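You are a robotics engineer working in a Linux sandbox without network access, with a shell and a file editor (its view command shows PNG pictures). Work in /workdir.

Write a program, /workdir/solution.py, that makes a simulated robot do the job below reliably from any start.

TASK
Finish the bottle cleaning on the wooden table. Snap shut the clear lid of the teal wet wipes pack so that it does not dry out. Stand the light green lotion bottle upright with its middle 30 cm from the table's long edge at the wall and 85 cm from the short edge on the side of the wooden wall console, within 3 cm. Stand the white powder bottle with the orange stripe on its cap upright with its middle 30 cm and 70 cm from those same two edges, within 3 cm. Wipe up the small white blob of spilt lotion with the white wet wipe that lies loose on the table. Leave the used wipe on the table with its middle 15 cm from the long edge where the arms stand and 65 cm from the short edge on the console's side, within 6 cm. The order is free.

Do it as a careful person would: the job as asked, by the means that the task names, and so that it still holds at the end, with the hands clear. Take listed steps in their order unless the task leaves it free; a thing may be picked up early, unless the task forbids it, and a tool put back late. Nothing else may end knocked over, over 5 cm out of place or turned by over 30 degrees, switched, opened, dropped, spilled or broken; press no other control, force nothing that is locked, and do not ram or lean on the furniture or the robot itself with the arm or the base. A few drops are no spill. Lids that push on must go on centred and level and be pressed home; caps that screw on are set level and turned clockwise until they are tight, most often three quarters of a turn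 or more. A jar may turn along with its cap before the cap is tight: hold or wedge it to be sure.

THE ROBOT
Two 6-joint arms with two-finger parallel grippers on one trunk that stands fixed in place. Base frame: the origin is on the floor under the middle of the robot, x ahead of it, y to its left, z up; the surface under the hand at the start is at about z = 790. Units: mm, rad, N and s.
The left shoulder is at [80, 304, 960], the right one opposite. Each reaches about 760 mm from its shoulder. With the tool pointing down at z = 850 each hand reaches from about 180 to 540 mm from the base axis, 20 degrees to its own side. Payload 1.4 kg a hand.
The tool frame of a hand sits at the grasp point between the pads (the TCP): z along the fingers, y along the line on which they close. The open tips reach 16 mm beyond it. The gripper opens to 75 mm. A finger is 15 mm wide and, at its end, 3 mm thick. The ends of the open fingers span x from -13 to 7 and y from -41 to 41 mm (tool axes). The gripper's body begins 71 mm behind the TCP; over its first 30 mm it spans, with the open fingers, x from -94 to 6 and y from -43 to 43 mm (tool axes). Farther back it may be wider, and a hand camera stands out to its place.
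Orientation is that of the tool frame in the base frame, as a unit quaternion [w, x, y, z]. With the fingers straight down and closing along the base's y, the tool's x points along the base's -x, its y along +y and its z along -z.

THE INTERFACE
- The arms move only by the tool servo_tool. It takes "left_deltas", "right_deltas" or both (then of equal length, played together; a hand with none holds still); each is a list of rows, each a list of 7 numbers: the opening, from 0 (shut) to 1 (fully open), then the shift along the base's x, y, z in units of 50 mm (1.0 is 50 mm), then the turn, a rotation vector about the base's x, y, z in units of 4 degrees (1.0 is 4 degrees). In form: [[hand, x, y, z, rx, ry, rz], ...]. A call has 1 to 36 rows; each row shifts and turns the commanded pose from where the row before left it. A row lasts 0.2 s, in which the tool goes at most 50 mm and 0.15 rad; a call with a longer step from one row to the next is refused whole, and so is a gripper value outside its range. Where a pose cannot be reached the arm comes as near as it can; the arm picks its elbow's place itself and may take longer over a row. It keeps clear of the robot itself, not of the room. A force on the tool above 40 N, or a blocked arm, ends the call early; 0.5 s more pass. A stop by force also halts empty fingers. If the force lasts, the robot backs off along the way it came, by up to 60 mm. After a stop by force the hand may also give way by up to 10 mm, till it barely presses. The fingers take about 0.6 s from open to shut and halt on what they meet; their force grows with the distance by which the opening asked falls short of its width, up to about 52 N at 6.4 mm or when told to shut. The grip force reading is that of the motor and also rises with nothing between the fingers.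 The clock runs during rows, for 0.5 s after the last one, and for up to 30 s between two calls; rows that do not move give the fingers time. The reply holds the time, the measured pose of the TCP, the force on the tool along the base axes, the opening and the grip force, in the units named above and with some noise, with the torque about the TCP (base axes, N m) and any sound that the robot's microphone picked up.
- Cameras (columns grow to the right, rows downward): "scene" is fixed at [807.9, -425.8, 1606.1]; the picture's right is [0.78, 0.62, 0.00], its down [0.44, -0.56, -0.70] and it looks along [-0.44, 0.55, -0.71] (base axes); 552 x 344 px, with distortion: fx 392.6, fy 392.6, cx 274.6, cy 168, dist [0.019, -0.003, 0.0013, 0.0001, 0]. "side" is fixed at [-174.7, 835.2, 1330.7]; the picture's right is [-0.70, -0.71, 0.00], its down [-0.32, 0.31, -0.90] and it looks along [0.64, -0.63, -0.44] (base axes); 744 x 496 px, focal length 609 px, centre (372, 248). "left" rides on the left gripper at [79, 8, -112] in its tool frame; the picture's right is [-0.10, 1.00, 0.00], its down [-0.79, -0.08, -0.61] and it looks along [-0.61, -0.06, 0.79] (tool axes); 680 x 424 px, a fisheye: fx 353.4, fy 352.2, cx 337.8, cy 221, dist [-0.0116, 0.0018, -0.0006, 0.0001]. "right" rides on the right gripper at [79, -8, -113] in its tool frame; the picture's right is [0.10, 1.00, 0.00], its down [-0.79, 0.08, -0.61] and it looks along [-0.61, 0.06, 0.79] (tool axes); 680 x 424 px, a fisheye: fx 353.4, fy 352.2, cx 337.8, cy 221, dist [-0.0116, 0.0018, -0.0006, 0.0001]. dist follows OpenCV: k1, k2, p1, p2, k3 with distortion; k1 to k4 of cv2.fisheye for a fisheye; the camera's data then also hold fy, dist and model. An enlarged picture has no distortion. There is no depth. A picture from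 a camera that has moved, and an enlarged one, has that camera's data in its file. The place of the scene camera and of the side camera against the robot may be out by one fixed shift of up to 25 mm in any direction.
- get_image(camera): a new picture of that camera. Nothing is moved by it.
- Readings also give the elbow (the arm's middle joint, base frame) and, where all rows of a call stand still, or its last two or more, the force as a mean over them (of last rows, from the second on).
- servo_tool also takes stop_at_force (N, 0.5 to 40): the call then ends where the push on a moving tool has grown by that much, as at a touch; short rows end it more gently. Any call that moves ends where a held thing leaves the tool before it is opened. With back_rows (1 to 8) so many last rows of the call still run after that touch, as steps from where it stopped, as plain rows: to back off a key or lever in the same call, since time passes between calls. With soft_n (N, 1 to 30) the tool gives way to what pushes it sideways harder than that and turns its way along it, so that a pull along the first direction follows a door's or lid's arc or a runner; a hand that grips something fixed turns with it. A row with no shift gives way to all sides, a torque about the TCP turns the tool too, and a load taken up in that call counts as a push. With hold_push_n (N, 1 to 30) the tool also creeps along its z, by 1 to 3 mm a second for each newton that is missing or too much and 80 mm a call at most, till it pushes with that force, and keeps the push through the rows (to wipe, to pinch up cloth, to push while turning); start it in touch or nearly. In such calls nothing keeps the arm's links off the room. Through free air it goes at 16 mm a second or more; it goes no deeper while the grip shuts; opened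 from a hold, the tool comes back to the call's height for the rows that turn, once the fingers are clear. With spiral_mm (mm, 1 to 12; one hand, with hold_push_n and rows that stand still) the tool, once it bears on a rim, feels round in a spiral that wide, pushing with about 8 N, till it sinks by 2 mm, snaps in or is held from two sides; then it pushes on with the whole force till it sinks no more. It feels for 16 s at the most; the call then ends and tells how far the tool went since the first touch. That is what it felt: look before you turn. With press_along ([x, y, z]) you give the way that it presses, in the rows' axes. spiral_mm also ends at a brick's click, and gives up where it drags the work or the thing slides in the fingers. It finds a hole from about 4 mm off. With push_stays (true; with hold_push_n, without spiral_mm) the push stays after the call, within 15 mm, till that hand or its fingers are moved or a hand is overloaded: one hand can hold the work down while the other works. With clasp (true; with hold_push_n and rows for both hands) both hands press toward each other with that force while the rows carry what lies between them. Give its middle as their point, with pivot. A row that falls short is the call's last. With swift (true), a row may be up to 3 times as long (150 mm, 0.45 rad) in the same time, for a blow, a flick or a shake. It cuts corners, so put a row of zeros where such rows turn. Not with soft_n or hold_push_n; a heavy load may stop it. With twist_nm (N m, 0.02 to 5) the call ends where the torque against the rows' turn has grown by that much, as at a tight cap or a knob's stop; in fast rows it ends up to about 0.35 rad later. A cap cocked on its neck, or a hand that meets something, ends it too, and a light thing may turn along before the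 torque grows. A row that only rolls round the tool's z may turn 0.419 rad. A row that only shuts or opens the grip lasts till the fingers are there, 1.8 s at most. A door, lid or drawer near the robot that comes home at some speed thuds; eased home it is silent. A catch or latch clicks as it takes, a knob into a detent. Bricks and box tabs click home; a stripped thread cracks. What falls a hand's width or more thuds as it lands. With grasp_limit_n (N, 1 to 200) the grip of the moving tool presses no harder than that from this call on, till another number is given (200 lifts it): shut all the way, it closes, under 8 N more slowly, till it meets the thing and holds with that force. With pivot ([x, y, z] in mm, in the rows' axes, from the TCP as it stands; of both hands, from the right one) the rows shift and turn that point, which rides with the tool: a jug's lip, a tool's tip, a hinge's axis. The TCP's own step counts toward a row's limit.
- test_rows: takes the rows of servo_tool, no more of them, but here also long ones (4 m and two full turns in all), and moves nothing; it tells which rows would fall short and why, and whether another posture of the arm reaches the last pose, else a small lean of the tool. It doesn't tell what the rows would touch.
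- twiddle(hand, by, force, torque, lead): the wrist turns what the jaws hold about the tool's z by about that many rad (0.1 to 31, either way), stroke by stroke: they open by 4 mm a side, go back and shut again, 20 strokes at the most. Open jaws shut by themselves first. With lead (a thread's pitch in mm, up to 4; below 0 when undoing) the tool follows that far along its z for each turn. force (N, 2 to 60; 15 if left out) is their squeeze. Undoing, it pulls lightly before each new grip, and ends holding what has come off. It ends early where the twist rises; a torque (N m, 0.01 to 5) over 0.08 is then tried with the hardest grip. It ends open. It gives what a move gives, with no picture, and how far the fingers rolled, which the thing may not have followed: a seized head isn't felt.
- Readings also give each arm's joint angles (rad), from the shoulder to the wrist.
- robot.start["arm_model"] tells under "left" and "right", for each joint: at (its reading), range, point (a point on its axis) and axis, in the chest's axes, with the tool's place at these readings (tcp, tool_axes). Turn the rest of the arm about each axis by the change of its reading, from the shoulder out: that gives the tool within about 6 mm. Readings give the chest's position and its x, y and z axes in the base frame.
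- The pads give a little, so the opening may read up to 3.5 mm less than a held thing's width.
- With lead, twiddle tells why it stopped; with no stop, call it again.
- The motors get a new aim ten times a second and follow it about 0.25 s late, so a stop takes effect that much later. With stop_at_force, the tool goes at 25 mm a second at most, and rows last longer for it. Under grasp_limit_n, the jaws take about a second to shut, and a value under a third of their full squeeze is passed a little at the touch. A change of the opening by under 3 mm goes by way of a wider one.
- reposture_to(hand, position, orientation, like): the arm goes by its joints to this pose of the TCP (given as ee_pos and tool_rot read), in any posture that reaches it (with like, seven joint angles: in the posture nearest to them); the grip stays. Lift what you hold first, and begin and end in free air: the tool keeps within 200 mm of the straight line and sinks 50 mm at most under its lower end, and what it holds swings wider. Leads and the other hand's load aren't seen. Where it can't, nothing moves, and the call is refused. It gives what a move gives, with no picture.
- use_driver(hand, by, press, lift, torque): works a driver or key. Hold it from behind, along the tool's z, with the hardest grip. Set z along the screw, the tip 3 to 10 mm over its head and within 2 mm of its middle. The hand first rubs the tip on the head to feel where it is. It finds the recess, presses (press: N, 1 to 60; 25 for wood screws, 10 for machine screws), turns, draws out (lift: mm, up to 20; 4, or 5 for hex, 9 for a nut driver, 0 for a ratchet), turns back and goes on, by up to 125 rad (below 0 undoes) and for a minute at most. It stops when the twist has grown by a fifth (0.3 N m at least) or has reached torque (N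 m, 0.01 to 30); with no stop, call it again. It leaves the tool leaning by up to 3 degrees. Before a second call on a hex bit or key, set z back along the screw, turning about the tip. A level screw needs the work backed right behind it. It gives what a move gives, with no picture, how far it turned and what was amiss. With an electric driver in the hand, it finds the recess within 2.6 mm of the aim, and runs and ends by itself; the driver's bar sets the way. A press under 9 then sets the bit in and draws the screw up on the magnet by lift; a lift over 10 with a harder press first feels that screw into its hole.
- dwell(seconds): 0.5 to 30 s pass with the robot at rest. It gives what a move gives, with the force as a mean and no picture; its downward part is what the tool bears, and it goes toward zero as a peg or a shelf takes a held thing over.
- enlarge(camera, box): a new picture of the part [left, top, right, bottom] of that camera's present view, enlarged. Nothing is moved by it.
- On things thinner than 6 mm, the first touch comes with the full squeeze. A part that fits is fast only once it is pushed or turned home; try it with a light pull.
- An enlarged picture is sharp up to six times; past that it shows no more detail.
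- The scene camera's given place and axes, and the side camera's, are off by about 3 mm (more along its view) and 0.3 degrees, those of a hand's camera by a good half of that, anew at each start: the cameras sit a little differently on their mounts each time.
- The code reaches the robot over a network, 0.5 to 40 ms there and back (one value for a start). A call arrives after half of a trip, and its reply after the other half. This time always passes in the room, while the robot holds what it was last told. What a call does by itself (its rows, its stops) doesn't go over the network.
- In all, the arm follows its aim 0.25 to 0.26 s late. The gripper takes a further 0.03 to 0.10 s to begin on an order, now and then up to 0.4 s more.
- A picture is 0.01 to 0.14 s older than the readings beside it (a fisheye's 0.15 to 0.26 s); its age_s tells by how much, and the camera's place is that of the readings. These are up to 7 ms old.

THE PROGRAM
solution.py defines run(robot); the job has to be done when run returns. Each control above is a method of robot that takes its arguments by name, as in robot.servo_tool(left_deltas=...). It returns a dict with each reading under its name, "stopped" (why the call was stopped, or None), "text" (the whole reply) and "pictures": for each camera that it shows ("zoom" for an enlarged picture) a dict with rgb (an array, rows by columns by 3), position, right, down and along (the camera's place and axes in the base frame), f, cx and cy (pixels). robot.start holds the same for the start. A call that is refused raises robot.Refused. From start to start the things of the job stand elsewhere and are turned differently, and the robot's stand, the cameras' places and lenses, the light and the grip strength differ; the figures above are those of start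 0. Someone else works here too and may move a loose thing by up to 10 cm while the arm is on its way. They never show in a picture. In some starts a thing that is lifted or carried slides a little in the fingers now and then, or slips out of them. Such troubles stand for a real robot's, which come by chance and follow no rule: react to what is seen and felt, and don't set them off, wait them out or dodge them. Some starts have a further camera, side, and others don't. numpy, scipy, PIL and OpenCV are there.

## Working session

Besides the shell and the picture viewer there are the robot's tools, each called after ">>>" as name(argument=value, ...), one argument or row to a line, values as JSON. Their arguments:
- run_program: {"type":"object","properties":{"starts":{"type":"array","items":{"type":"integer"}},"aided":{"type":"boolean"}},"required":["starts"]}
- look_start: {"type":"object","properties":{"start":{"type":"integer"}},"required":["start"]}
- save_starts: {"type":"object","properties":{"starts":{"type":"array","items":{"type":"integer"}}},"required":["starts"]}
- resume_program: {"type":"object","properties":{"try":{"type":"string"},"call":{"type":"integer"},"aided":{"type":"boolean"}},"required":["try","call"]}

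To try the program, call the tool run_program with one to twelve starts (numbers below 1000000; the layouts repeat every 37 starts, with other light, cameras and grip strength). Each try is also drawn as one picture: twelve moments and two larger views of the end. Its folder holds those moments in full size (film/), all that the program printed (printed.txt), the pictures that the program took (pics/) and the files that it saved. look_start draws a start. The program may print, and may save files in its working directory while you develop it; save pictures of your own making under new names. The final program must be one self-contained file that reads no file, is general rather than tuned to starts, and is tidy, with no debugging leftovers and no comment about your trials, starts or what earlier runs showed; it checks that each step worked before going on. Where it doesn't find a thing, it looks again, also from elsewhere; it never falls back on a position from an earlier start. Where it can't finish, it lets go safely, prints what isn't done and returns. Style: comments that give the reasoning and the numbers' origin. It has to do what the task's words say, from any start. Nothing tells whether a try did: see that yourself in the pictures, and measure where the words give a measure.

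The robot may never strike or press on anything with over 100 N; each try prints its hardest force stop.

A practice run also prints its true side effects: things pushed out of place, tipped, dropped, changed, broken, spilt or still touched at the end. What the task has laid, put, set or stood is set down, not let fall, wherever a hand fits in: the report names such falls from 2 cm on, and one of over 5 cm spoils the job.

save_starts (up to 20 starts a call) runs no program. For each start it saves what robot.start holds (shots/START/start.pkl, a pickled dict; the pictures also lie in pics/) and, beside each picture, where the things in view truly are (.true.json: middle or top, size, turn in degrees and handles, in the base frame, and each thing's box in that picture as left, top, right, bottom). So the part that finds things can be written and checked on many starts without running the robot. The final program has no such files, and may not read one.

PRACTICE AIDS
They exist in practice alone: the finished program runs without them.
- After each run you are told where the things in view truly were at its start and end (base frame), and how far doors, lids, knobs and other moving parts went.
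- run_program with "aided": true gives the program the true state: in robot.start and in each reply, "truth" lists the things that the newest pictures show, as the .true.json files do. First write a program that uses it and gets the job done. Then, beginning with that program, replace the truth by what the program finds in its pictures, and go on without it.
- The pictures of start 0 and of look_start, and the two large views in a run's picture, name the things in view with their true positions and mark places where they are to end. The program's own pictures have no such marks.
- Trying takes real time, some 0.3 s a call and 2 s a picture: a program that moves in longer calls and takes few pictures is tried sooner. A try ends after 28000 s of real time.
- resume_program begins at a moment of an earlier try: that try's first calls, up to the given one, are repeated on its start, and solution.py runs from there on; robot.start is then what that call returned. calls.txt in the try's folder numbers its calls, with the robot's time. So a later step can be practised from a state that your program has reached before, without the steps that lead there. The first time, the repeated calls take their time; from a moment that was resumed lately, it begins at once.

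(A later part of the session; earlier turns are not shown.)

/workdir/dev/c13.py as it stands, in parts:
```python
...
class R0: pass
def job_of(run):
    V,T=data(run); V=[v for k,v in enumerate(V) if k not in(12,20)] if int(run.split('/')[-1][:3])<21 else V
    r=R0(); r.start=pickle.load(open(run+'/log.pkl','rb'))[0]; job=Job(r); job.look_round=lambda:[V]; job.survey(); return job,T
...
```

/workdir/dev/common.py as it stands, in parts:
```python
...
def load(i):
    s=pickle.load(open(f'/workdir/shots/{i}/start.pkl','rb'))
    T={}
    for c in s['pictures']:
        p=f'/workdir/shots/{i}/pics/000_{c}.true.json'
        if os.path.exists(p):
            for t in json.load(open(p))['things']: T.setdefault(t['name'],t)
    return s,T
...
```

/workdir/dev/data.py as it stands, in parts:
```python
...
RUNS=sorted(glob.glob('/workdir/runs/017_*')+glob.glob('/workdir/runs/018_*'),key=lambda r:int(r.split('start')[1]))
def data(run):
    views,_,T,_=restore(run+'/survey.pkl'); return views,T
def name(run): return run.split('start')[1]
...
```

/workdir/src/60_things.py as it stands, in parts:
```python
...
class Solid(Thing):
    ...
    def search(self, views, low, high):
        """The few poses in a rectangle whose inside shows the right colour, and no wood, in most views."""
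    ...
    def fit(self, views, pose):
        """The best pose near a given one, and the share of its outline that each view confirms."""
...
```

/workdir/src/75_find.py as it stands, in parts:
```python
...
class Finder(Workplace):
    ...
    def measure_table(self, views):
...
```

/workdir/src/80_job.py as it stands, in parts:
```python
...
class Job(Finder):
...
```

```bash
cd /workdir && cat src/60_things.py src/70_work.py src/75_find.py
```

```text
# ---------------------------------------------------------------- the things

class Thing:
    """Something on the table: its spot, the heading of its long side, and the room it takes.

    The shapes were measured in pictures; they are in the thing's own axes, x along its long side.
    """

    size, rounding = (0, 0, 0), 0
    core = np.zeros((1, 3))              # points well inside it

    def __init__(self, name):
        self.name, self.spot, self.goal, self.blocks = name, None, None, []

    def put(self, x, y, yaw):
        self.spot, self.yaw, self.axes = np.array([x, y], float), yaw, turn(2, yaw)
        half = np.array(self.size) / 2
        self.blocks = [Block(self.to_base(UP * half), half, self.axes, self.rounding)]

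    def to_base(self, points):
        return points @ self.axes.T + [*self.spot, TABLE_Z]

    def lose(self):
        """It is somewhere within 10 cm of its spot."""
        half = np.array([self.size[0] / 2 + 100, self.size[1] / 2 + 100, self.size[2] / 2])
        self.blocks = [Block(self.to_base(UP * half), half, self.axes)]

    def gone_from(self, views):
        """Whether any view shows bare wood where the thing should be."""
        return any((view.sees(self.to_base(self.core)) @ WOOD).mean() > 0.25 for view in views)

    def shifted(self, views):
        return self.gone_from(views)


class Solid(Thing):
    """A rigid thing: found roughly by its colour, then exactly by its outline against the wood."""

    hull = hint = colour = None          # its corners, the colours that speak for it, all its colours
    play = 1.6                           # mm by which its outline may differ from the hull's

    def search(self, views, low, high):
        """The few poses in a rectangle whose inside shows the right colour, and no wood, in most views."""
        cells, around = plane(low, high, 8), plane([-160, -160], [161, 161], 8)
        votes = np.min([sum(view.sees(cells + UP * height) @ (self.hint - 2 * WOOD) for view in views)
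                        for height in np.unique(self.core[:, 2])], 0)
        yaws, scores = np.arange(0, np.pi, np.pi / 16), []
        for yaw in yaws:
            inside = np.float32((np.abs(around @ turn(2, yaw)) < np.array(self.size) / 2 - 6)[..., :2].all(-1))
            scores.append(cv2.filter2D(votes, -1, inside / inside.sum(), borderType=cv2.BORDER_CONSTANT))
        scores = np.array(scores)
        for _ in range(8):
            k, i, j = np.unravel_index(scores.argmax(), scores.shape)
            if scores[k, i, j] > 0.1:
                yield np.array([*cells[i, j, :2], yaws[k]])
            alike = np.abs(wrap(yaws - yaws[k], np.pi)) < 50 * DEG
            scores[alike[:, None, None] & (norm(cells - cells[i, j]) < 40)] = 0

    def outline(self, view, pose):
        """Points spread evenly along its outline in a view, and the way out of it at each."""
        points = self.hull @ turn(2, pose[2]).T + [*pose[:2], TABLE_Z]
        rays = unit(points - view.place)
        sight = unit(rays.mean(0))
        right = unit(np.cross(sight, UP))
        flat = rays @ np.array([right, np.cross(sight, right)]).T / np.maximum(rays @ sight, 0.1)[:, None]
        ring = cv2.convexHull(np.float32(flat), returnPoints=False)[:, 0]
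        ring = np.append(ring, ring[0])
        length = np.concatenate([[0], np.cumsum(norm(np.diff(flat[ring], axis=0)))])
        rim = np.stack([np.interp(np.linspace(0, length[-1], 81), length, axis) for axis in points[ring].T], 1)
        middles = (rim[1:] + rim[:-1]) / 2
        return middles, unit(np.cross(np.diff(rim, axis=0), middles - view.place))

    def fit(self, views, pose):
        """The best pose near a given one, and the share of its outline that each view confirms."""
        tries, arm = grid(*[np.arange(-5, 6)] * 3), self.size[0] / 2
        for step in np.array([3, 2, 1, 1]) * self.play:
            scores, slopes = [], []
            for view in views:
                rim, out = self.outline(view, pose)
                seen = view.sees(rim[:, None] + step * np.arange(-15, 16)[:, None] * out[:, None])
                own, wood = (cv2.blur(seen @ colour, (3, 1)) for colour in (self.colour, WOOD))
                # An edge counts if it has the thing's colour inside and wood outside; wood inside counts against.
                scores.append(own[:, 1:-5] * wood[:, 5:-1] - wood[:, 1:-5])
                slopes.append(np.column_stack([out[:, :2], np.cross(rim - [*pose[:2], 0], out)[:, 2] / arm]))
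            offsets = np.clip(np.rint(tries @ np.vstack(slopes).T).astype(int) + 12, 0, 24)
            shares = np.vstack(scores)[np.arange(offsets.shape[1]), offsets].reshape(len(tries), len(views), -1).mean(2)
            total = shares.sum(1) - 2e-4 * (tries ** 2).sum(1)       # among equals, stay put
            weights = np.exp((total - total.max()) / 0.03)
            pose = pose + step * np.average(tries, 0, weights) / [1, 1, arm]
        return pose, shares[total.argmax()]

    def locate(self, views, low, high, free):
        """Find it in a rectangle; true once two views agree on its outline."""
        fits = [self.fit(views, pose) for pose in self.search(views, low, high)]
        pose, shares = max(fits, key=lambda fit: fit[1].sum(), default=(None, np.zeros(1)))
        self.debug = shares
        found = (shares > 0.22).sum() >= 2
        if found:
            self.put(*pose)
        return found

    def shifted(self, views):
        pose, shares = self.fit(views, np.array([*self.spot, self.yaw]))
        shift = max(norm(pose[:2] - self.spot), abs(pose[2] - self.yaw) * self.size[0] / 2)
        self.debug = shift, shares
        return self.gone_from(views) or (shift > 5 * self.play and shares.max() > 0.3)


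HINGE = np.array([0, -31.3, 46])     # the lid's hinge in the pack's axes; it runs along the pack
LID = grid([-35, 0, 35], [30, 42, 54], [0])          # points on the shut lid, from the hinge


class Pack(Solid):
    size, rounding = (292, 140, 48), 10
    hull = np.vstack([grid([-x, x], [-y, y], [z]) for x, y, z in
                      ((120, 55, 0), (146, 70, 12), (105, 69, 22), (100, 58, 34), (85, 42, 44))])
    core = grid([-115, -80, 80, 115], [-45, 0, 45], [12, 24])
    hint, colour, play = TEAL, TEAL, 3.0
    lid = np.pi                          # how far the lid stands open

    def put(self, x, y, yaw):
        super().put(x, y, yaw)
        tilt = turn(0, self.lid)
        self.blocks.append(Block(self.to_base(HINGE + tilt @ [0, 36, 0]), [56, 36, 3], self.axes @ tilt))

    def locate(self, views, low, high, free):
        """Also find the lid: open, it shows pale beside the pack, on the side of the hinge."""
        before = 0 if self.spot is None else self.yaw
        if not super().locate(views, low, high, free):
            return False
        options = grid([0, np.pi], np.arange(90, 171, 15) * DEG)
        points = self.to_base((HINGE + LID @ turn(0, -options[:, 1])) @ turn(2, options[:, 0]))
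        shares = np.array([view.sees(points).mean(1) for view in views])
        scores = np.where((shares @ (WOOD + TEAL)).max(0) < 0.35, (shares @ PALE).sum(0), 0)
        self.debug = self.debug, scores
        flip, self.lid = options[scores.argmax()] if scores.max() > 0.6 else (0, 0)
        self.put(*self.spot, self.yaw + flip if self.lid else before + wrap(self.yaw - before, np.pi))
        return True


class Bottle(Solid):
    """A flat bottle.  It is as wide as the fingers open, so they close across its thin side."""

    rounding = 12
    core = grid([-24, 0, 24], [-9, 9], [8, 45, 85, 120])

    def __init__(self, name):
        super().__init__(name)
        angles = np.linspace(0, 2 * np.pi, 24, endpoint=False)
        ring = np.stack([np.cos(angles), np.sin(angles)], 1)
        ring = ring / np.linalg.norm(ring, 2.9, axis=1)[:, None] * self.size[:2] / 2     # a cubic oval
        levels = (0.92, 0), (1, 8), (1, self.size[2] - 14), (0.87, self.size[2])
        self.hull = np.array([(*point * scale, height) for scale, height in levels for point in ring])

    @property
    def placed(self):
        return norm(self.spot - self.goal) < 15          # half of what the task allows

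    def half_width(self, skew):
        """Half of what the fingers must span when skewed to the wide side."""
        return (np.abs(self.grip_width / 2 * np.sin(skew)) ** 1.5
                + np.abs(self.size[1] / 2 * np.cos(skew)) ** 1.5) ** (1 / 1.5)

    def depth(self, pitch, skew):
        """How far a grip goes past the middle: as the palm allows, and only a skewed grip needs to."""
        shoulder = self.size[0] / 2 * np.abs(np.cos(pitch)) + (self.size[2] - self.grip_height) * np.sin(pitch)
        slant = np.abs(np.sin(skew))
        return np.minimum(58 - shoulder + 8 * slant, 20 * slant)     # the palm lies 65 mm behind the TCP

    def grip_pose(self, spot, heading, pitch, skew):
        spot, tool = np.asarray(spot, float), aim(heading, pitch)
        middle = np.concatenate([spot, 0 * spot[..., :1] + TABLE_Z + self.grip_height], -1)
        return middle + np.asarray(self.depth(pitch, skew))[..., None] * tool[..., 2], tool

    def balls(self, pitch, skew):
        """Balls that cover the gripped bottle, in tool axes."""
        tcp, tool = self.grip_pose([0, 0], skew, pitch, skew)
        centres = grid([-16, 16], [0], TABLE_Z + np.linspace(22, self.size[2] - 20, 6))
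        return [(*centre, 23) for centre in (centres - tcp) @ tool]


class Lotion(Bottle):
    size, grip_height, grip_width, weight = (72, 39, 189), 130, 72, 2.7
    hint, colour = LIME, LIME + PALE                     # its label and its cap are white


class Powder(Bottle):
    size, grip_height, grip_width, weight = (72, 40.5, 170), 108, 68, 1.5
    hint, colour = PALE - LIME, PALE


class Flat(Thing):
    """A pale thing that lies low on the table."""

    areas, white = (0, 0), 0             # the least and most that it may cover; its least whiteness

    def locate(self, views, low, high, free):
        """Take the largest white patch of a fitting size that has nothing standing on it."""
        cells = plane(low, high, 2, 2)
        white = cv2.morphologyEx(np.uint8((whiteness(views, cells) > self.white) & free(cells)), cv2.MORPH_OPEN, np.ones((3, 3)))
        for patch in sorted((cells[part] for part in islands(white)), key=len, reverse=True):
            above = patch[::10] + UP * 2 * self.size[2]
            if self.areas[0] < 4 * len(patch) < self.areas[1] and (sum(view.sees(above) for view in views) @ WOOD > 0.5).mean() > 0.5:
                long_side = np.linalg.eigh(np.cov(patch[:, :2].T))[1][:, 1]
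                self.put(*patch.mean(0)[:2], np.arctan2(long_side[1], long_side[0]))
                self.core = (patch[::10] - self.to_base(0 * UP)) @ self.axes * 0.9
                self.debug = 4 * len(patch)
                return True
        return False


class Wipe(Flat):
    size, areas, white = (125, 90, 28), (2000, 16000), 0.25


class Spill(Flat):
    size, areas, white = (40, 40, 10), (60, 2000), 0.7
    gone = False

    def inspect(self, views, low, high, free):
        """Aim at what is left in a rectangle; even a thin film is 0.12 whiter than the wood."""
        cells = plane(low, high, 1)
        white = np.where(free(cells), whiteness(views, cells), 0)
        left = [cells[part] for part in islands(shrink(white > 0.12, 1))]
        self.gone = not left and np.isnan(white).mean() < 0.03       # knots in the wood count as unseen
        self.debug = sorted(len(part) for part in left), np.isnan(white).mean(), white
        if left:
            self.put(*max(left, key=len).mean(0)[:2], 0)


# ---------------------------------------------------------------- the workplace

PARK = np.array([-0.5, -0.5, 1.9, 1.0, 1.57, 0])    # drawn back and swung outward, off the table
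TIP = np.array([-2.0, 0, 16])                       # the middle of the fingertips, in tool axes
LEVERS = np.array([450, 450, 400, 220, 170, 100])   # mm that the hand moves per rad of each joint
# The robot's stand: the slab, its pole and the arms' feet, measured in the scene pictures.
STAND = [Block.between([-120, -440, 700], [145, 440, 895]), Block.between([-70, -50, 880], [30, 50, 1700]),
         Block([60, 300, 930], [65, 65, 85]), Block([60, -300, 930], [65, 65, 85])]
# The hands' first pictures, all from above the tallest things: distance from the arm's base,
# bearing toward the other arm, the fingers' heading against that bearing, pitch, height.
# The postures differ in every joint, so that calibration can tell the joints' errors apart.
SURVEY = [(300, -35, 0, 70, 1040), (250, 0, 0, 80, 1040), (380, -5, 60, 60, 1050), (530, 10, 10, 50, 1040),
          (430, 30, -60, 55, 1060), (300, 45, 0, 55, 1130), (460, 45, 30, 60, 1040), (300, 55, -70, 65, 1040)]


def risk(room, slack):
    """How delicate a posture is: it grows as the free space and the joints' slack shrink.

    The hands are good to about 3 mm and 1 degree; four to five times that counts as 1.
    """
    return np.where(room > 2, (12 / np.maximum(room, 2)) ** 2 + (5 * DEG / np.maximum(slack, 1e-3)) ** 2, np.inf)


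class Workplace:
    """The rig, what it knows of the table, and moves that keep clear of it all."""

    def __init__(self, robot):
        self.rig = Rig(robot)
        self.hands = list(self.rig.hands.values())
        self.top = Block.between([150, -2000, 0], [2000, 2000, TABLE_Z])
        self.fixtures = [Block.between([230, -2000, 0], [2000, 2000, TABLE_Z + 200])]   # until it has looked
        self.things = []
        self.posts = []                      # (hand, posture, view) of each picture of the look round

    def obstacles(self, hand, but=None):
        other = next(other for other in self.hands if other is not hand)
        centres, radii = arm_balls(other.arm, other.q, other.width, other.load)
        return [self.top, *STAND, *self.fixtures,
                Block.between((centres - radii[:, None]).min(0), (centres + radii[:, None]).max(0)),
                *(block for thing in self.things if thing is not but for block in thing.blocks)]

    def risks(self, hand, tcps, tools, but=None, **options):
        """Risk of the worst pose along the first axis of an array of poses."""
        q = hand.arm.inverse(tcps, tools)
        room = clearance(hand.arm, q, self.obstacles(hand, but), **options)
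        return risk(room.min(0), hand.arm.slack(q).min(0))

    def way(self, hand, goal):
        """Legs of a free way to a posture, or None."""
        obstacles = self.obstacles(hand)
        return route(hand.target, goal, lambda q: clearance(hand.arm, q, obstacles, load=hand.load), LEVERS, 30)

    def travel(self, hand, goal, opening=None):
        for other in self.hands:             # only one arm is over the table at a time
            if other is not hand and (other.target != PARK).any() and (goal != PARK).any():
                self.travel(other, PARK)
        corners = self.way(hand, goal)
        if corners is None:
            raise Trouble("the %s arm finds no free way" % hand.name)
        for corner in corners[1:]:
            hand.go([corner], opening=opening)

    def survey_postures(self, hand, change=0.0):
        radius, bearing, heading, pitch, height = np.array(SURVEY, float).T
        bearing = -hand.arm.sign * (bearing + change) * DEG
        tcp = np.stack([radius * np.cos(bearing), radius * np.sin(bearing), height], -1)
        return hand.arm.inverse(tcp + hand.arm.base * [1, 1, 0],
                                aim(bearing - hand.arm.sign * heading * DEG, pitch * DEG))

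    def tiles(self):
        """The whole scene picture in nine enlarged parts."""
        width, height = np.array(self.rig.robot.start["pictures"]["scene"]["rgb"].shape[1::-1]) // 3
        return [self.rig.scene([u * width, v * height, (u + 1) * width, (v + 1) * height])
                for u in range(3) for v in range(3)]

    def look_round(self):
        """Park the arms and look round the table, calibrating on the way; yields the views.

        Asked again, it looks afresh from other postures.
        """
        for hand in self.hands:
            tcp, tool = hand.pose()
            hand.go(hand.line(tcp + UP * max(0, 1030 - tcp[2]), rot([0, -15 * DEG, 0]) @ tool))
            hand.go([PARK])
        for change in (0, 12, -12):
            tiles, shots = self.tiles(), []
            for hand in self.hands:
                for q in self.survey_postures(hand, change):
                    hand.go([q])
                    picture = self.rig.snap(hand)
                    shots.append((hand, hand.q, picture))
                hand.go([PARK])
            if self.rig.calibrate(tiles, shots):
                self.posts = [(hand, q, self.rig.true_view(hand, q, picture)) for hand, q, picture in shots]
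                yield [tile.moved(self.rig.scene_error) for tile in tiles] + [post[2] for post in self.posts]


# ---------------------------------------------------------------- finding things

def table_edges(views):
    """The table's turn, and along its axes the places of its near, wall and console edges,
    and how strongly the weakest of them shows.

    The console hangs on the wall to the robot's right.  An edge is a long step from wood to no
    wood, seen from the table's side of it: from outside, the table's flank is wood too.
    """
    cells = plane([100, -900], [1250, 900], 3)
    steps = np.zeros(cells.shape[:2] + (2,))
    for view in views:
        outward = -np.stack(np.gradient(view.sees(cells) @ WOOD), -1)
        steps += outward * ((shrink(view.shows(view.project(cells)), 1) > 0)
                            & ((outward * (cells - view.place)[..., :2]).sum(-1) > 0))[..., None]
    points, steps = cells[steps.any(-1), :2], steps[steps.any(-1)]

    def edge(heading):
        way = turn(2, heading)[:2, 0]
        votes = blur(np.bincount((points @ way + 2000).round().astype(int), steps @ way), 3)
        return votes.max(), votes.argmax() - 2000

    yaws = np.arange(-10, 10, 0.1) * DEG
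    found = np.array([[edge(yaw + side) for side in (np.pi, 0, -np.pi / 2)] for yaw in yaws])
    best = found[..., 0].sum(1).argmax()
    return yaws[best], found[best, :, 1] * [-1, 1, -1], found[best, :, 0].min()


class Finder(Workplace):
    """Finds the table and the things on it, and finds them again when they have moved."""

    def __init__(self, robot):
        super().__init__(robot)
        self.bottles = [Lotion("lotion bottle"), Powder("powder bottle")]
        self.pack, self.wipe, self.spill = Pack("wipes pack"), Wipe("wet wipe"), Spill("spilt lotion")
        self.things = [*self.bottles, self.pack, self.wipe, self.spill]
        self.area = None                     # two opposite corners of the table

    def survey(self):
        for views in self.look_round():
            if self.measure_table(views) and all([thing.locate(views, *self.area, self.free(thing))
                                                  for thing in self.things]):
                break
        if self.area is None:
            raise Trouble("the table's edges are not to be seen")
        self.fixtures += self.bystanders(views)

    def measure_table(self, views):
        yaw, (near, wall, side), strength = table_edges(views)
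        if strength < 25:                    # as much as 60 cm of edge in one view
            return False
        axes = turn(2, yaw)
        goals = [[wall - 300, side + 850], [wall - 300, side + 700], [near + 150, side + 650]]
        self.bottles[0].goal, self.bottles[1].goal, self.wipe.goal = goals @ axes[:2, :2].T
        # The far short edge is of no concern: 1.5 m is more than the arms span.
        self.top = Block(axes @ [(near + wall) / 2, side + 750, TABLE_Z / 2], [(wall - near) / 2, 750, TABLE_Z / 2], axes)
        self.fixtures = [Block(axes @ [wall + 500, 0, 0], [500, 3000, 3000], axes)]
        self.area = axes[:2, :2] @ [near, side], axes[:2, :2] @ [wall, side + 1500]
        return True

    def free(self, thing):
        """A test of which table cells a thing may lie on: those that no other thing covers."""
        blocks = [block for other in self.things if other not in (thing, self.spill) for block in other.blocks]
        return lambda cells: np.all([self.top.distance(cells - UP * 20) < -10,
                                     *(block.distance(cells + UP * 10) > 8 for block in blocks)], 0)

    def bystanders(self, views):
        """Blocks round all else that stands in reach: there no view sees through to table or mat."""
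        cells = plane(*self.area, 10)
        solid, tops = self.top.distance(cells - UP * 50) < -40, cells.copy()
        for height in range(20, 240, 20):
            solid &= sum(view.sees(cells + UP * height) for view in views) @ (WOOD + MAT) < 0.8
            tops[solid, 2] = TABLE_Z + height + 20
        others = self.free(None)(cells) | (self.top.distance(cells - UP * 20) > -11)
        points = np.vstack([np.zeros((0, 3)), *(tops[part] for part in islands(tops[..., 2] > TABLE_Z)
                                                if others[part].all() and part.sum() > 3)])
        points = points[np.min([norm(points - hand.arm.base) for hand in self.hands], 0) < 900]
        squares = points[:, :2] // 150
        parts = [points[(squares == square).all(1)] for square in np.unique(squares, axis=0)]
        return [Block.between(part.min(0) - [10, 10, 300], part.max(0) + [10, 10, 0]) for part in parts]

    def glance(self, thing, hand):
        """What the scene camera and a hand's camera show of a thing, with nothing moved."""
        scene = self.rig.scene_at(thing.to_base(UP * thing.size[2] / 2), max(thing.size) / 2 + 120)
        return [view for view in (scene, self.rig.look(hand)) if view]

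    def looks(self, thing, hand, views):
        """Yield the views, and again with one more from each post that overlooks the thing, best first."""
        yield views
        around = thing.to_base(grid([-60, 0, 60], [-60, 0, 60], [0]))
        posts = [post for post in self.posts if post[2].sees(around).sum(1).mean() > 0.7]
        posts.sort(key=lambda post: post[2].fineness(around[4]) + 3 * (post[0] is not hand))
        for other, q, _ in posts[:5]:
            if norm(other.target - q) > 0.1 and self.way(other, q):
                self.travel(other, q)
                views = [*views, self.rig.look(other)]
                yield views

    def find(self, thing, hand, views=None):
        thing.lose()
        spot = thing.spot
        for views in self.looks(thing, hand, views or self.glance(thing, hand)):
            reach = max(thing.size[:2]) / 2 + 70 * max(len(views), 2)
            if thing.locate(views, spot - reach, spot + reach, self.free(thing)):
                return
        raise Trouble("the %s is not to be found" % thing.name)

    def anything_moved(self, thing, hand):
        """Look before touching a thing; whatever has moved meanwhile is found again."""
        views = self.glance(thing, hand)
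        wide = [self.rig.scene(), views[-1]]
        others = [other for other in (*self.bottles, self.pack, self.wipe)
                  if other is not thing and other.blocks and other.gone_from(wide)]
        for other in others:
            other.lose()
        shifted = thing.shifted(views)
        if shifted:
            self.find(thing, hand, views)
        for other in others:
            self.find(other, hand)
        return shifted or bool(others)
```

```bash
cd /workdir && cat src/80_job.py dev/wrap.py dev/c13.py dev/data.py dev/off.py dev/pm.py
```

```text
# ---------------------------------------------------------------- the job

CARRY_LIFT = 25                      # enough to clear the table, and too little for a fall to do harm
LID_PATH = 52                        # the fingertips' distance from the hinge: 10 mm short of the lid's edge
WIPE_BALLS = [(x, 0, 28, 28) for x in (-40, 0, 35)]    # the pinched wipe hangs like a bow tie along tool x


class Job(Finder):

    # ------------------------------------------------------------ the lid

    def lid_poses(self, heading, pitch):
        """Tool poses that shut the lid: the shut fingers go under it like a blade, and over in an arc.

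        The blade leans toward the hinge, so that the lid's edge rides up on it, and rights itself
        on the way, to press from above.
        """
        angles = np.arange(180, 20, -10) * DEG
        steps = [(-115, 70, 42), (-100, 0, 42),
                 *zip(LID_PATH * np.cos(angles), LID_PATH * np.sin(angles),
                      np.interp(angles, [25 * DEG, 120 * DEG], [10, 42])),
                 (LID_PATH, 12, 5), (LID_PATH, 5, 5), (LID_PATH, 70, 5)]
        across, up, lean = np.array(steps).T
        tips = self.pack.to_base(np.stack([0 * up, across, up], -1) + HINGE)
        tools = rot(lean[:, None] * DEG * self.pack.axes[:, 0])[:, None] @ aim(heading, pitch)
        return tips[:, None] - tools @ TIP, tools

    def shut_lid(self):
        for _ in range(5):
            if self.pack.shut:
                return
            headings = np.concatenate([np.arange(-30, 31, 15), np.arange(150, 211, 15)]) * DEG
            offset, pitch = grid(headings, np.arange(40, 86, 5) * DEG).T
            tcps, tools = self.lid_poses(self.pack.yaw + offset, pitch)
            # Fingers that are steep and square to the hinge are the stiffest.
            risks = [self.risks(hand, tcps, tools, width=0, touched=self.pack.blocks)
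                     + np.sin(offset) ** 2 + 0.3 * np.cos(pitch) for hand in self.hands]
            side, best = np.unravel_index(np.argmin(risks), np.shape(risks))
            if not np.isfinite(risks[side][best]):
                raise Trouble("no hand can get at the lid")
            hand = self.hands[side]
            self.travel(hand, hand.arm.inverse(tcps[0, best], tools[0, best]), opening=0)
            if self.has_moved(self.pack, hand):
                continue
            tcps, tools = self.lid_poses(self.pack.yaw + offset[best, None], pitch[best, None])
            path = hand.arm.inverse(tcps[:, 0], tools[:, 0])
            hand.go(path[1:2], 100)
            hand.settle()
            clicks = self.rig.clicks
            hand.go(path[2:-2], 60)
            hand.settle()
            hand.go(path[-2:-1], 30)
            for push in (3, 7, 12):          # the catch takes at about 5 N
                hand.hold(4, effort=-UP * push)
                if self.rig.clicks > clicks:
                    break
            hand.go(path[-1:], 60, effort=0 * UP)
            self.find(self.pack, hand)
            self.pack.shut = self.rig.clicks > clicks and self.pack.lid < 20 * DEG
        if not self.pack.shut:
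            raise Trouble("the lid does not catch")

    # ------------------------------------------------------------ the bottles

    def stand_risks(self, hand, bottle, spot, heading, pitch, skew):
        """Risk of gripping or leaving a bottle on a spot, and the better way in or out of that grip."""
        tcp, tool = bottle.grip_pose(spot, heading, pitch, skew)
        ways = np.stack(np.broadcast_arrays(-90 * tool[..., 2], 115 * UP))     # from behind, or from above
        tcps = tcp + np.stack([0 * ways + CARRY_LIFT * UP, 0 * ways, ways / 2, ways])
        risks = self.risks(hand, tcps, tool, bottle) + [[0], [0.2]]
        return risks.min(0), ways[risks.argmin(0), np.arange(len(tcp))]

    def moves(self, bottle, hand):
        """Moves that bring a bottle to its goal, or to a stopover from where another grip can.

        Each is (risk, bottle, hand, grip's pitch, skew, start, way in, end, way out), with start
        and end as x, y and the fingers' heading.  The goals lie so far out that only nearly level
        fingers pointing away from the arm reach them, and the grip fixes the pitch.
        """
        pitches = np.arange(10, 171, 5) * DEG
        skew, pitch = grid(np.arange(0, 360, 10) * DEG, pitches).T
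        pick, ways_in = self.stand_risks(hand, bottle, bottle.spot, bottle.yaw + skew, pitch, skew)
        pick += (4.5 / np.maximum(OPEN_WIDTH / 2 - bottle.half_width(skew), 0.1)) ** 2 + 2 * np.sin(skew) ** 2
        ranked = [k for k in np.argsort(pick)[:150] if pick[k] < 9]
        for k in ranked:
            headings = hand.bearing(bottle.goal) + np.arange(-40, 41, 10) * DEG
            place, ways_out = self.stand_risks(hand, bottle, bottle.goal, headings, pitch[k], skew[k])
            j = place.argmin()
            yield (pick[k] + place[j], bottle, hand, pitch[k], skew[k], [*bottle.spot, bottle.yaw + skew[k]],
                   ways_in[k], [*bottle.goal, headings[j]], ways_out[j])
        stops = grid(np.arange(450, 680, 55), np.arange(-40, 41, 10) * DEG, np.arange(-180, 180, 20) * DEG)
        spots = hand.arm.base[:2] + stops[:, :1] * np.stack([np.cos(stops[:, 1]), np.sin(stops[:, 1])], -1)
        apart = np.min([norm(spots - other.goal) for other in self.bottles], 0) > 120
        spots, bearings, headings = spots[apart], stops[apart, 1], stops[apart, 1] + stops[apart, 2]
        for k in ranked[:12:3]:
            place, ways_out = self.stand_risks(hand, bottle, spots, headings, pitch[k], skew[k])
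            again = bearings + wrap(headings - skew[k] - bearings, np.pi)
            place += self.stand_risks(hand, bottle, spots, again, 20 * DEG, 0)[0] + norm(spots - bottle.spot) / 1000
            j = place.argmin()
            yield (pick[k] + place[j] + 2, bottle, hand, pitch[k], skew[k], [*bottle.spot, bottle.yaw + skew[k]],
                   ways_in[k], [*spots[j], headings[j]], ways_out[j])

    def carry_path(self, bottle, hand, pitch, skew, start, end):
        """Legs of postures that carry a bottle upright and low around the other things, or None."""
        def postures(states):
            tcp, tool = bottle.grip_pose(states[..., :2], states[..., 2], pitch, skew)
            return hand.arm.inverse(tcp + CARRY_LIFT * UP, tool)

        obstacles, load = self.obstacles(hand, bottle), bottle.balls(pitch, skew)
        start, end = np.array(start), np.array(end)
        start[2], end[2] = wrap(start[2]), wrap(end[2])
        corners = route(start, end, lambda states: clearance(hand.arm, postures(states), obstacles, 50, load),
                        np.array([1, 1, 170]), 20)
        return corners and [postures(np.linspace(a, b, 40)) for a, b in zip(corners, corners[1:])]

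    def stand_bottles(self):
        for _ in range(10):
            left = [bottle for bottle in self.bottles if not bottle.placed]
            if not left:
                return
            moves = [move for bottle in left for hand in self.hands for move in self.moves(bottle, hand)]
            for total, bottle, hand, pitch, skew, start, way_in, end, way_out in sorted(moves, key=lambda m: m[0])[:25]:
                tcp, tool = bottle.grip_pose(start[:2], start[2], pitch, skew)
                ready = hand.arm.inverse(tcp + way_in, tool)
                legs = total < 20 and self.carry_path(bottle, hand, pitch, skew, start, end)
                if legs and self.way(hand, ready):
                    break
            else:
                raise Trouble("no grip brings the %s to its place" % left[0].name)
            self.travel(hand, ready, opening=1)
            hand.settle()
            if self.has_moved(bottle, hand):
                continue
            self.carry(bottle, hand, bottle.grip_pose(bottle.spot, start[2], pitch, skew)[0], legs, way_out)
            bottle.put(*end[:2], end[2] - skew)
            self.find(bottle, hand)
        if not all(bottle.placed for bottle in self.bottles):
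            raise Trouble("a bottle does not stay in its place")

    def carry(self, bottle, hand, tcp, legs, way_out):
        hand.go(hand.line(tcp), 60)
        hand.settle()
        hand.hold(8, opening=0)
        if hand.width < 28:
            raise Trouble("the fingers missed the %s" % bottle.name)
        hand.go(hand.line(tcp + CARRY_LIFT * UP), 50, effort=UP * bottle.weight)
        for leg in legs:
            hand.go(leg[1:], 100)
        hand.settle()
        tcp = hand.arm.forward(hand.target)[0] - CARRY_LIFT * UP
        hand.go(hand.line(tcp), 30)
        hand.hold(4, effort=-UP)             # let the table take the weight
        hand.hold(8, opening=1)
        hand.go(hand.line(tcp + way_out), 60, effort=0 * UP)

    # ------------------------------------------------------------ the wipe

    def tip_poses(self, hand, place, headings, steps):
        """The least risky tool attitude for fingertip steps (along the heading, up) about a place.

        Returns its risk and the postures.
        """
        heading, pitch = grid(headings, np.arange(45, 86, 5) * DEG).T
        tools, (along, up) = aim(heading, pitch), np.array(steps, float).T[..., None, None]
        tcps = [*place[:2], TABLE_Z] + along * turn(2, heading)[..., 0] + up * UP - tools @ TIP
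        touched = [self.top, *self.wipe.blocks, *self.spill.blocks]
        risks = (self.risks(hand, tcps, tools, touched=touched) + np.cos(pitch)
                 + np.sin(heading - np.mean(headings)) ** 2)
        best = risks.argmin()
        return risks[best], hand.arm.inverse(tcps[:, best], tools[best])

    def pinch_poses(self, hand):
        """The fingers close across the wipe's width, which gathers it into a long bow tie."""
        bearing = hand.bearing(self.wipe.spot)
        heading = bearing + wrap(self.wipe.yaw - bearing, np.pi)
        return self.tip_poses(hand, self.wipe.spot, heading + np.arange(-60, 61, 15) * DEG, [(0, 110), (0, 35), (0, 2)])

    def rub_poses(self, hand, spot, side):
        """Come down with one wing on the spot, then rub the wipe's whole length over it three times.

        Crosswise strokes only plough the lotion ahead; lengthwise it stays under the cloth.
        """
        steps = [(30, 70), (30, 4), *[(along, 4) for along in (0, -32, 0, 32) * 3], (32, 70)]
        return self.tip_poses(hand, spot, hand.bearing(spot) + np.arange(-45, 46, 15) * DEG,
                              np.array(steps) * [side, 1])

    def lay_poses(self, hand, spot):
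        return self.tip_poses(hand, spot, hand.bearing(spot) + np.arange(-60, 61, 15) * DEG, [(0, 120), (0, 60), (0, 6)])

    def pick_wipe(self):
        for _ in range(5):
            hand = min(self.hands, key=lambda hand: self.pinch_poses(hand)[0] + self.lay_poses(hand, self.wipe.goal)[0]
                       + self.rub_poses(hand, self.spill.spot, 1)[0])
            danger, path = self.pinch_poses(hand)
            if danger > 9:
                raise Trouble("no hand can get at the wipe")
            self.travel(hand, path[0], opening=50 / OPEN_WIDTH)
            if self.has_moved(self.wipe, hand):
                continue
            hand.go(path[1:2], 120)
            hand.settle()
            hand.go(path[2:], 40)
            hand.hold(3, effort=-UP * 5)     # the fingertips must bear on the cloth to gather it
            hand.hold(7, opening=0)
            hand.go(path[1::-1], 60, effort=0 * UP)
            if self.holds_wipe(hand):
                hand.load = WIPE_BALLS
                return hand
            self.find(self.wipe, hand)
        raise Trouble("the wipe cannot be pinched up")

    def wipe_up(self):
        hand = self.pick_wipe()
        for turn_number in range(10):
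            if self.spill.gone:
                break
            danger, path = self.rub_poses(hand, self.spill.spot, (-1, 1)[turn_number % 2])
            if danger > 9:
                raise Trouble("the hand cannot get at the spilt lotion")
            self.travel(hand, path[0])
            hand.settle()
            hand.go(path[1:2], 50, effort=-UP * 4)
            hand.go(path[2:-1], 40)
            hand.go(path[-1:], 60, effort=0 * UP)
            self.find(self.spill, hand)
        danger, path = self.lay_poses(hand, self.wipe.goal)
        self.travel(hand, path[0])
        hand.go(path[1:], 60)
        hand.hold(6, opening=0.7)
        hand.load = []
        hand.go(path[1::-1], 80)
        self.wipe.put(*self.wipe.goal, 0)
        self.find(self.wipe, hand)


# ---- dev only
import pickle, time, traceback
np.set_printoptions(precision=1, suppress=True, linewidth=170)
_LOG = open('dev.txt', 'w')
def dbg(*a):
    print(*a, file=_LOG, flush=True)
class Spy:
    def __init__(s, robot):
        s.r = robot; s.start = robot.start; s.Refused = robot.Refused; s.log = []; s.truth = {}; s.base = 0; s.shots = []
        s.see(robot.start)
    def see(s, r):
        for t in r.get('truth', []):
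            name = t['name']
            if name == 'lotion bottle' and max(t['size']) > 181: name = 'blue %d' % round(t['centre'][1] / 30)
            if name == 'bottle cap' and max(t['size']) < 60: continue
            s.truth[name] = t
    def __getattr__(s, name):
        def f(**k):
            r = getattr(s.r, name)(**k); s.see(r)
            s.log.append((name, k, {a: (b if a != 'pictures' else {c: {x: y for x, y in p.items() if x != 'rgb'} for c, p in b.items()}) for a, b in r.items()}))
            return r
        return f
    def save(s):
        pickle.dump((s.start, s.log), open('log.pkl', 'wb'))
class _P(pickle.Pickler):
    def persistent_id(s, o):
        if isinstance(o, Spy): return 'SPY'
        if isinstance(o, type) and globals().get(o.__name__) is o and o.__module__ == Spy.__module__: return o.__name__
class _U(pickle.Unpickler):
    def persistent_load(s, n): return s.spy if n == 'SPY' else globals()[n]
def checkpoint(spy, obj, tag=''):
    n = spy.base + len(spy.log)
    _P(open('ckpt_%d.pkl' % n, 'wb')).dump((obj, spy.start, spy.truth, n)); dbg('checkpoint', n, tag)
def restore(spy, path):
    u = _U(open(path, 'rb')); u.spy = spy
    obj, start, truth, n = u.load()
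    if spy is not None: spy.start, spy.truth, spy.base = start, truth, n
    return obj
def extra(reply):
    return [l for l in reply['text'].splitlines() if not l.startswith(('left_', 'right_', 'chest', 'time_s'))]
def run(robot):
    spy = Spy(robot)
    try:
        experiment(spy)
    except Exception:
        print(traceback.format_exc()[-900:]); dbg(traceback.format_exc())
    finally:
        spy.save()
exec(open('/workdir/dev/data.py').read())
OFF=pickle.load(open('dev/off.pkl','rb'))
class R0: pass
def job_of(run):
    V,T=data(run); V=[v for k,v in enumerate(V) if k not in(12,20)] if int(run.split('/')[-1][:3])<21 else V
    r=R0(); r.start=pickle.load(open(run+'/log.pkl','rb'))[0]; job=Job(r); job.look_round=lambda:[V]; job.survey(); return job,T
if __name__=='__main__':
  for run in RUNS:
    t0=time.time(); job,T=job_of(run); cx,cy,_=T['wooden table']['top']; off=OFF[name(run)][:2]
    print(name(run),[t.spot is not None for t in job.things].count(True),'blob',job.spill.spot-off-[cx-80,cy-250],job.spill.debug,[(*map(int,b.centre[:2]-[cx,cy]),*map(int,b.core[:2]),int(b.centre[2]+b.core[2]-790)) for b in job.fixtures[1:] if b.centre[0]-b.core[0]<cx+230],len(job.fixtures),round(time.time()-t0))
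exec(open('/workdir/dev/off.py').read())
RUNS=sorted(glob.glob('/workdir/runs/017_*')+glob.glob('/workdir/runs/018_*'),key=lambda r:int(r.split('start')[1]))
def data(run):
    views,_,T,_=restore(run+'/survey.pkl'); return views,T
def name(run): return run.split('start')[1]
def bright(rgb,k=1.3): return cv2.convertScaleAbs(np.ascontiguousarray(rgb[...,::-1]),alpha=k)
def crop(view,th,pose=None,size=300,lab=''):
    pose=np.array([*th.spot,th.yaw]) if pose is None else pose
    rim,out=th.outline(view,pose); px=view.project(rim); c=(px.max(0)+px.min(0))/2; r=max((px.max(0)-px.min(0)).max()*.6,20); k=size/2/r
    if not view.shows(c,-r*.3) or r>500: return None
    im=cv2.warpAffine(bright(view.rgb),np.array([[k,0,size/2-k*c[0]],[0,k,size/2-k*c[1]]]),(size,size))
    for p,q in zip((px-c)*k+size/2,(view.project(rim+3*out)-c)*k+size/2):
        cv2.line(im,tuple(np.int32(p)),tuple(np.int32(q)),(255,0,0),1); cv2.circle(im,tuple(np.int32(p)),1,(0,0,255),-1)
    cv2.putText(im,lab,(3,14),0,.5,(0,255,255),1); return im
"""offline: load the source files into this namespace"""
import glob, pickle, sys, time
sys.path.insert(0, '/workdir')
from dev.common import load, mont, ortho
import os
_fs = [f for f in sorted(glob.glob('/workdir/src/*.py')) if '75_find' not in f]
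_fs.insert(_fs.index('/workdir/src/80_job.py'), os.environ.get('FINDER', '/workdir/src/75_find.py'))
for _f in _fs:
    exec(compile(open(_f).read(), _f, 'exec'))
np.set_printoptions(precision=1, suppress=True, linewidth=170)
class Spy: pass
class _U(pickle.Unpickler):
    def persistent_load(s, n): return None if n == 'SPY' else globals()[n]
def restore(path):
    return _U(open(path, 'rb')).load()     # obj, start, truth, n
"""montage of a run's pictures: pm.py RUN cols width [glob] [first] [last]"""
import sys, glob, os; sys.path.insert(0,'/workdir')
from dev.common import *
run=glob.glob('/workdir/runs/'+sys.argv[1]+'*')[0]; cols=int(sys.argv[2]); w=int(sys.argv[3])
fs=sorted(glob.glob(run+'/pics/'+(sys.argv[4] if len(sys.argv)>4 else '*')+'.png')); fs=[f for f in fs if '/000_' not in f]
if len(sys.argv)>5: fs=[f for f in fs if int(sys.argv[5])<=int(os.path.basename(f).split('_')[0])<=int(sys.argv[6] if len(sys.argv)>6 else 9999)]
ims=[]
for f in fs:
    im=cv2.imread(f); k=1.0*w/im.shape[1]
    im=cv2.resize(im,None,fx=k,fy=k,interpolation=cv2.INTER_AREA)[:int(w*.66)]
    im=cv2.convertScaleAbs(im,alpha=1.35); cv2.putText(im,os.path.basename(f)[:-4],(3,14),0,.45,(0,255,255),1); ims.append(im)
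cv2.imwrite('/workdir/dev/m0.png',mont(ims,cols,w)); print(len(ims))
```

View /workdir/start0/pics/000_scene.png

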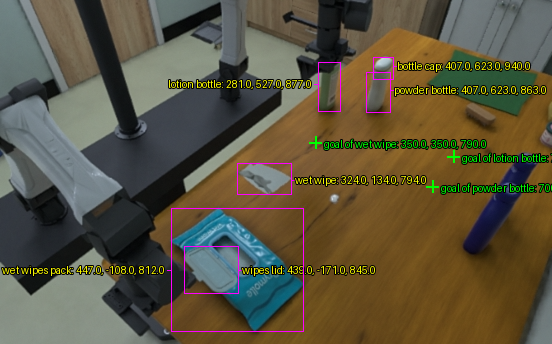

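```bash
cd /workdir && cat > dev/c14.py <<'EOF'
exec(open('/workdir/dev/c13.py').read().split("if __name__")[0])
for run in RUNS:
    if name(run) not in ('5','24','64'): continue
    job,T=job_of(run)
    print(name(run),[(t.name,None if t.spot is None else t.spot) for t in job.things])
    for t in job.things:
        if t.spot is None: print('  ',t.name,getattr(t,'debug',None))
    print({k:v.get('centre',v.get('top')) for k,v in T.items() if 'bottle' in k})
EOF
python3 dev/c14.py
```

```text
5 [('lotion bottle', array([366.4, 494.3])), ('powder bottle', None), ('wipes pack', array([ 448.9, -209.9])), ('wet wipe', array([334. ,  39.7])), ('spilt lotion', array([667.8, 575.9]))]
   powder bottle [0.  0.  0.1 0.  0.  0.  0.  0.  0.  0.1 0.1 0.1 0.1 0.1 0.  0.1 0.1 0.  0.1 0.1 0.1 0.  0.1]
{'lotion bottle': [357.0, 494.0, 877.0], 'powder bottle': [438.0, 473.0, 863.0], 'bottle cap': [438.0, 473.0, 940.0]}
24 [('lotion bottle', array([333.9, 415.7])), ('powder bottle', None), ('wipes pack', array([ 444.1, -309.5])), ('wet wipe', array([329.1, -59.6])), ('spilt lotion', array([521.4,  -3.2]))]
   powder bottle [0.  0.1 0.  0.  0.  0.  0.  0.  0.  0.  0.  0.1 0.1 0.1 0.1 0.1 0.1 0.1 0.1 0.1 0.1 0.  0.1]
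{'lotion bottle': [331.0, 414.0, 877.0], 'powder bottle': [395.0, 377.0, 863.0], 'bottle cap': [395.0, 377.0, 940.0]}
64 [('lotion bottle', array([466. ,   6.2])), ('powder bottle', None), ('wipes pack', array([ 483.6, -465.4])), ('wet wipe', array([ 370.1, -214.7])), ('spilt lotion', array([ 978.8, -495.4]))]
   powder bottle [0.  0.  0.  0.  0.  0.  0.  0.  0.  0.1 0.1 0.1 0.2 0.  0.  0.1 0.  0.1 0.1 0.  0.2 0.2 0. ]
{'lotion bottle': [472.0, 12.0, 877.0], 'powder bottle': [520.0, 124.0, 863.0], 'bottle cap': [520.0, 124.0, 940.0]}
```

```bash
cd /workdir && cat > dev/c14.py <<'EOF'
exec(open('/workdir/dev/c13.py').read().split("if __name__")[0])
for run in RUNS:
    if name(run) not in ('5','24','64'): continue
    V,T=data(run); V=[v for k,v in enumerate(V) if k not in(12,20)]
    r=R0(); r.start=pickle.load(open(run+'/log.pkl','rb'))[0]; job=Job(r); job.measure_table(V)
    b=job.bottles[1]; print(name(run),T['powder bottle']['centre'],job.area)
    for pose in b.search(V,*job.area):
        p,s=b.fit(V,pose); print('  ',pose,p,s.sum().round(2),(s>.22).sum(), s.max().round(2))
EOF
python3 dev/c14.py
```

```text
5 [438.0, 473.0, 863.0] (array([ 205.6, -401.7]), array([1007.8, 1095.5]))
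   [ 997.6 -321.7    1.6] [1020.4 -321.5    1.5] 1.05 0 0.12
   [ 997.6 -377.7    1.6] [1020.2 -366.6    1.5] 0.96 0 0.12
   [ 997.6 -281.7    1.6] [1021.  -283.2    1.5] 1.02 0 0.12
   [ 997.6 -201.7    1.6] [1021.8 -201.5    1.5] 1.07 0 0.12
   [ 997.6 -241.7    1.6] [1021.7 -237.7    1.6] 0.99 0 0.12
   [ 997.6 -161.7    1.6] [1021.8 -166.     1.6] 1.05 0 0.13
   [997.6 -33.7   1.6] [1022.5  -33.7    1.5] 1.15 0 0.12
   [997.6   6.3   1.6] [1023.8    2.9    1.6] 1.17 0 0.12
24 [395.0, 377.0, 863.0] (array([ 201.1, -502.4]), array([1001.7,  996.3]))
   [ 993.1 -374.4    1.6] [1016.9 -373.6    1.5] 1.12 0 0.12
   [ 993.1 -334.4    1.6] [1017.6 -334.4    1.5] 1.12 0 0.12
   [ 993.1 -414.4    1.6] [1016.8 -406.7    1.5] 1.1 0 0.12
   [ 993.1 -294.4    1.6] [1018.  -287.3    1.5] 1.23 0 0.12
   [ 993.1 -454.4    1.6] [1016.5 -442.3    1.5] 0.98 0 0.12
   [ 993.1 -254.4    1.6] [1017.8 -252.9    1.5] 1.27 0 0.13
   [ 993.1 -214.4    1.6] [1018.4 -215.8    1.5] 1.15 0 0.12
   [ 993.1 -174.4    1.6] [1018.7 -173.3    1.5] 1.12 0 0.12
64 [520.0, 124.0, 863.0] (array([ 240.3, -655.1]), array([1050.4,  837.9]))
   [1040.3  336.9    1.6] [1063.2  332.2    1.6] 0.88 0 0.12
   [1040.3  216.9    1.6] [1062.6  215.4    1.6] 0.92 0 0.12
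   [1040.3  296.9    1.6] [1063.2  300.3    1.6] 0.89 0 0.12
   [1040.3  256.9    1.6] [1063.6  254.6    1.6] 0.87 0 0.11
   [1040.3  376.9    1.6] [1064.   368.2    1.6] 0.86 0 0.11
   [1040.3  176.9    1.6] [1062.3  181.8    1.6] 0.89 0 0.12
   [1040.3  416.9    1.6] [1062.2  408.     1.7] 0.73 0 0.1
   [984.3 448.9   0. ] [960.6 436.1  -0.3] 1.32 1 0.24
```

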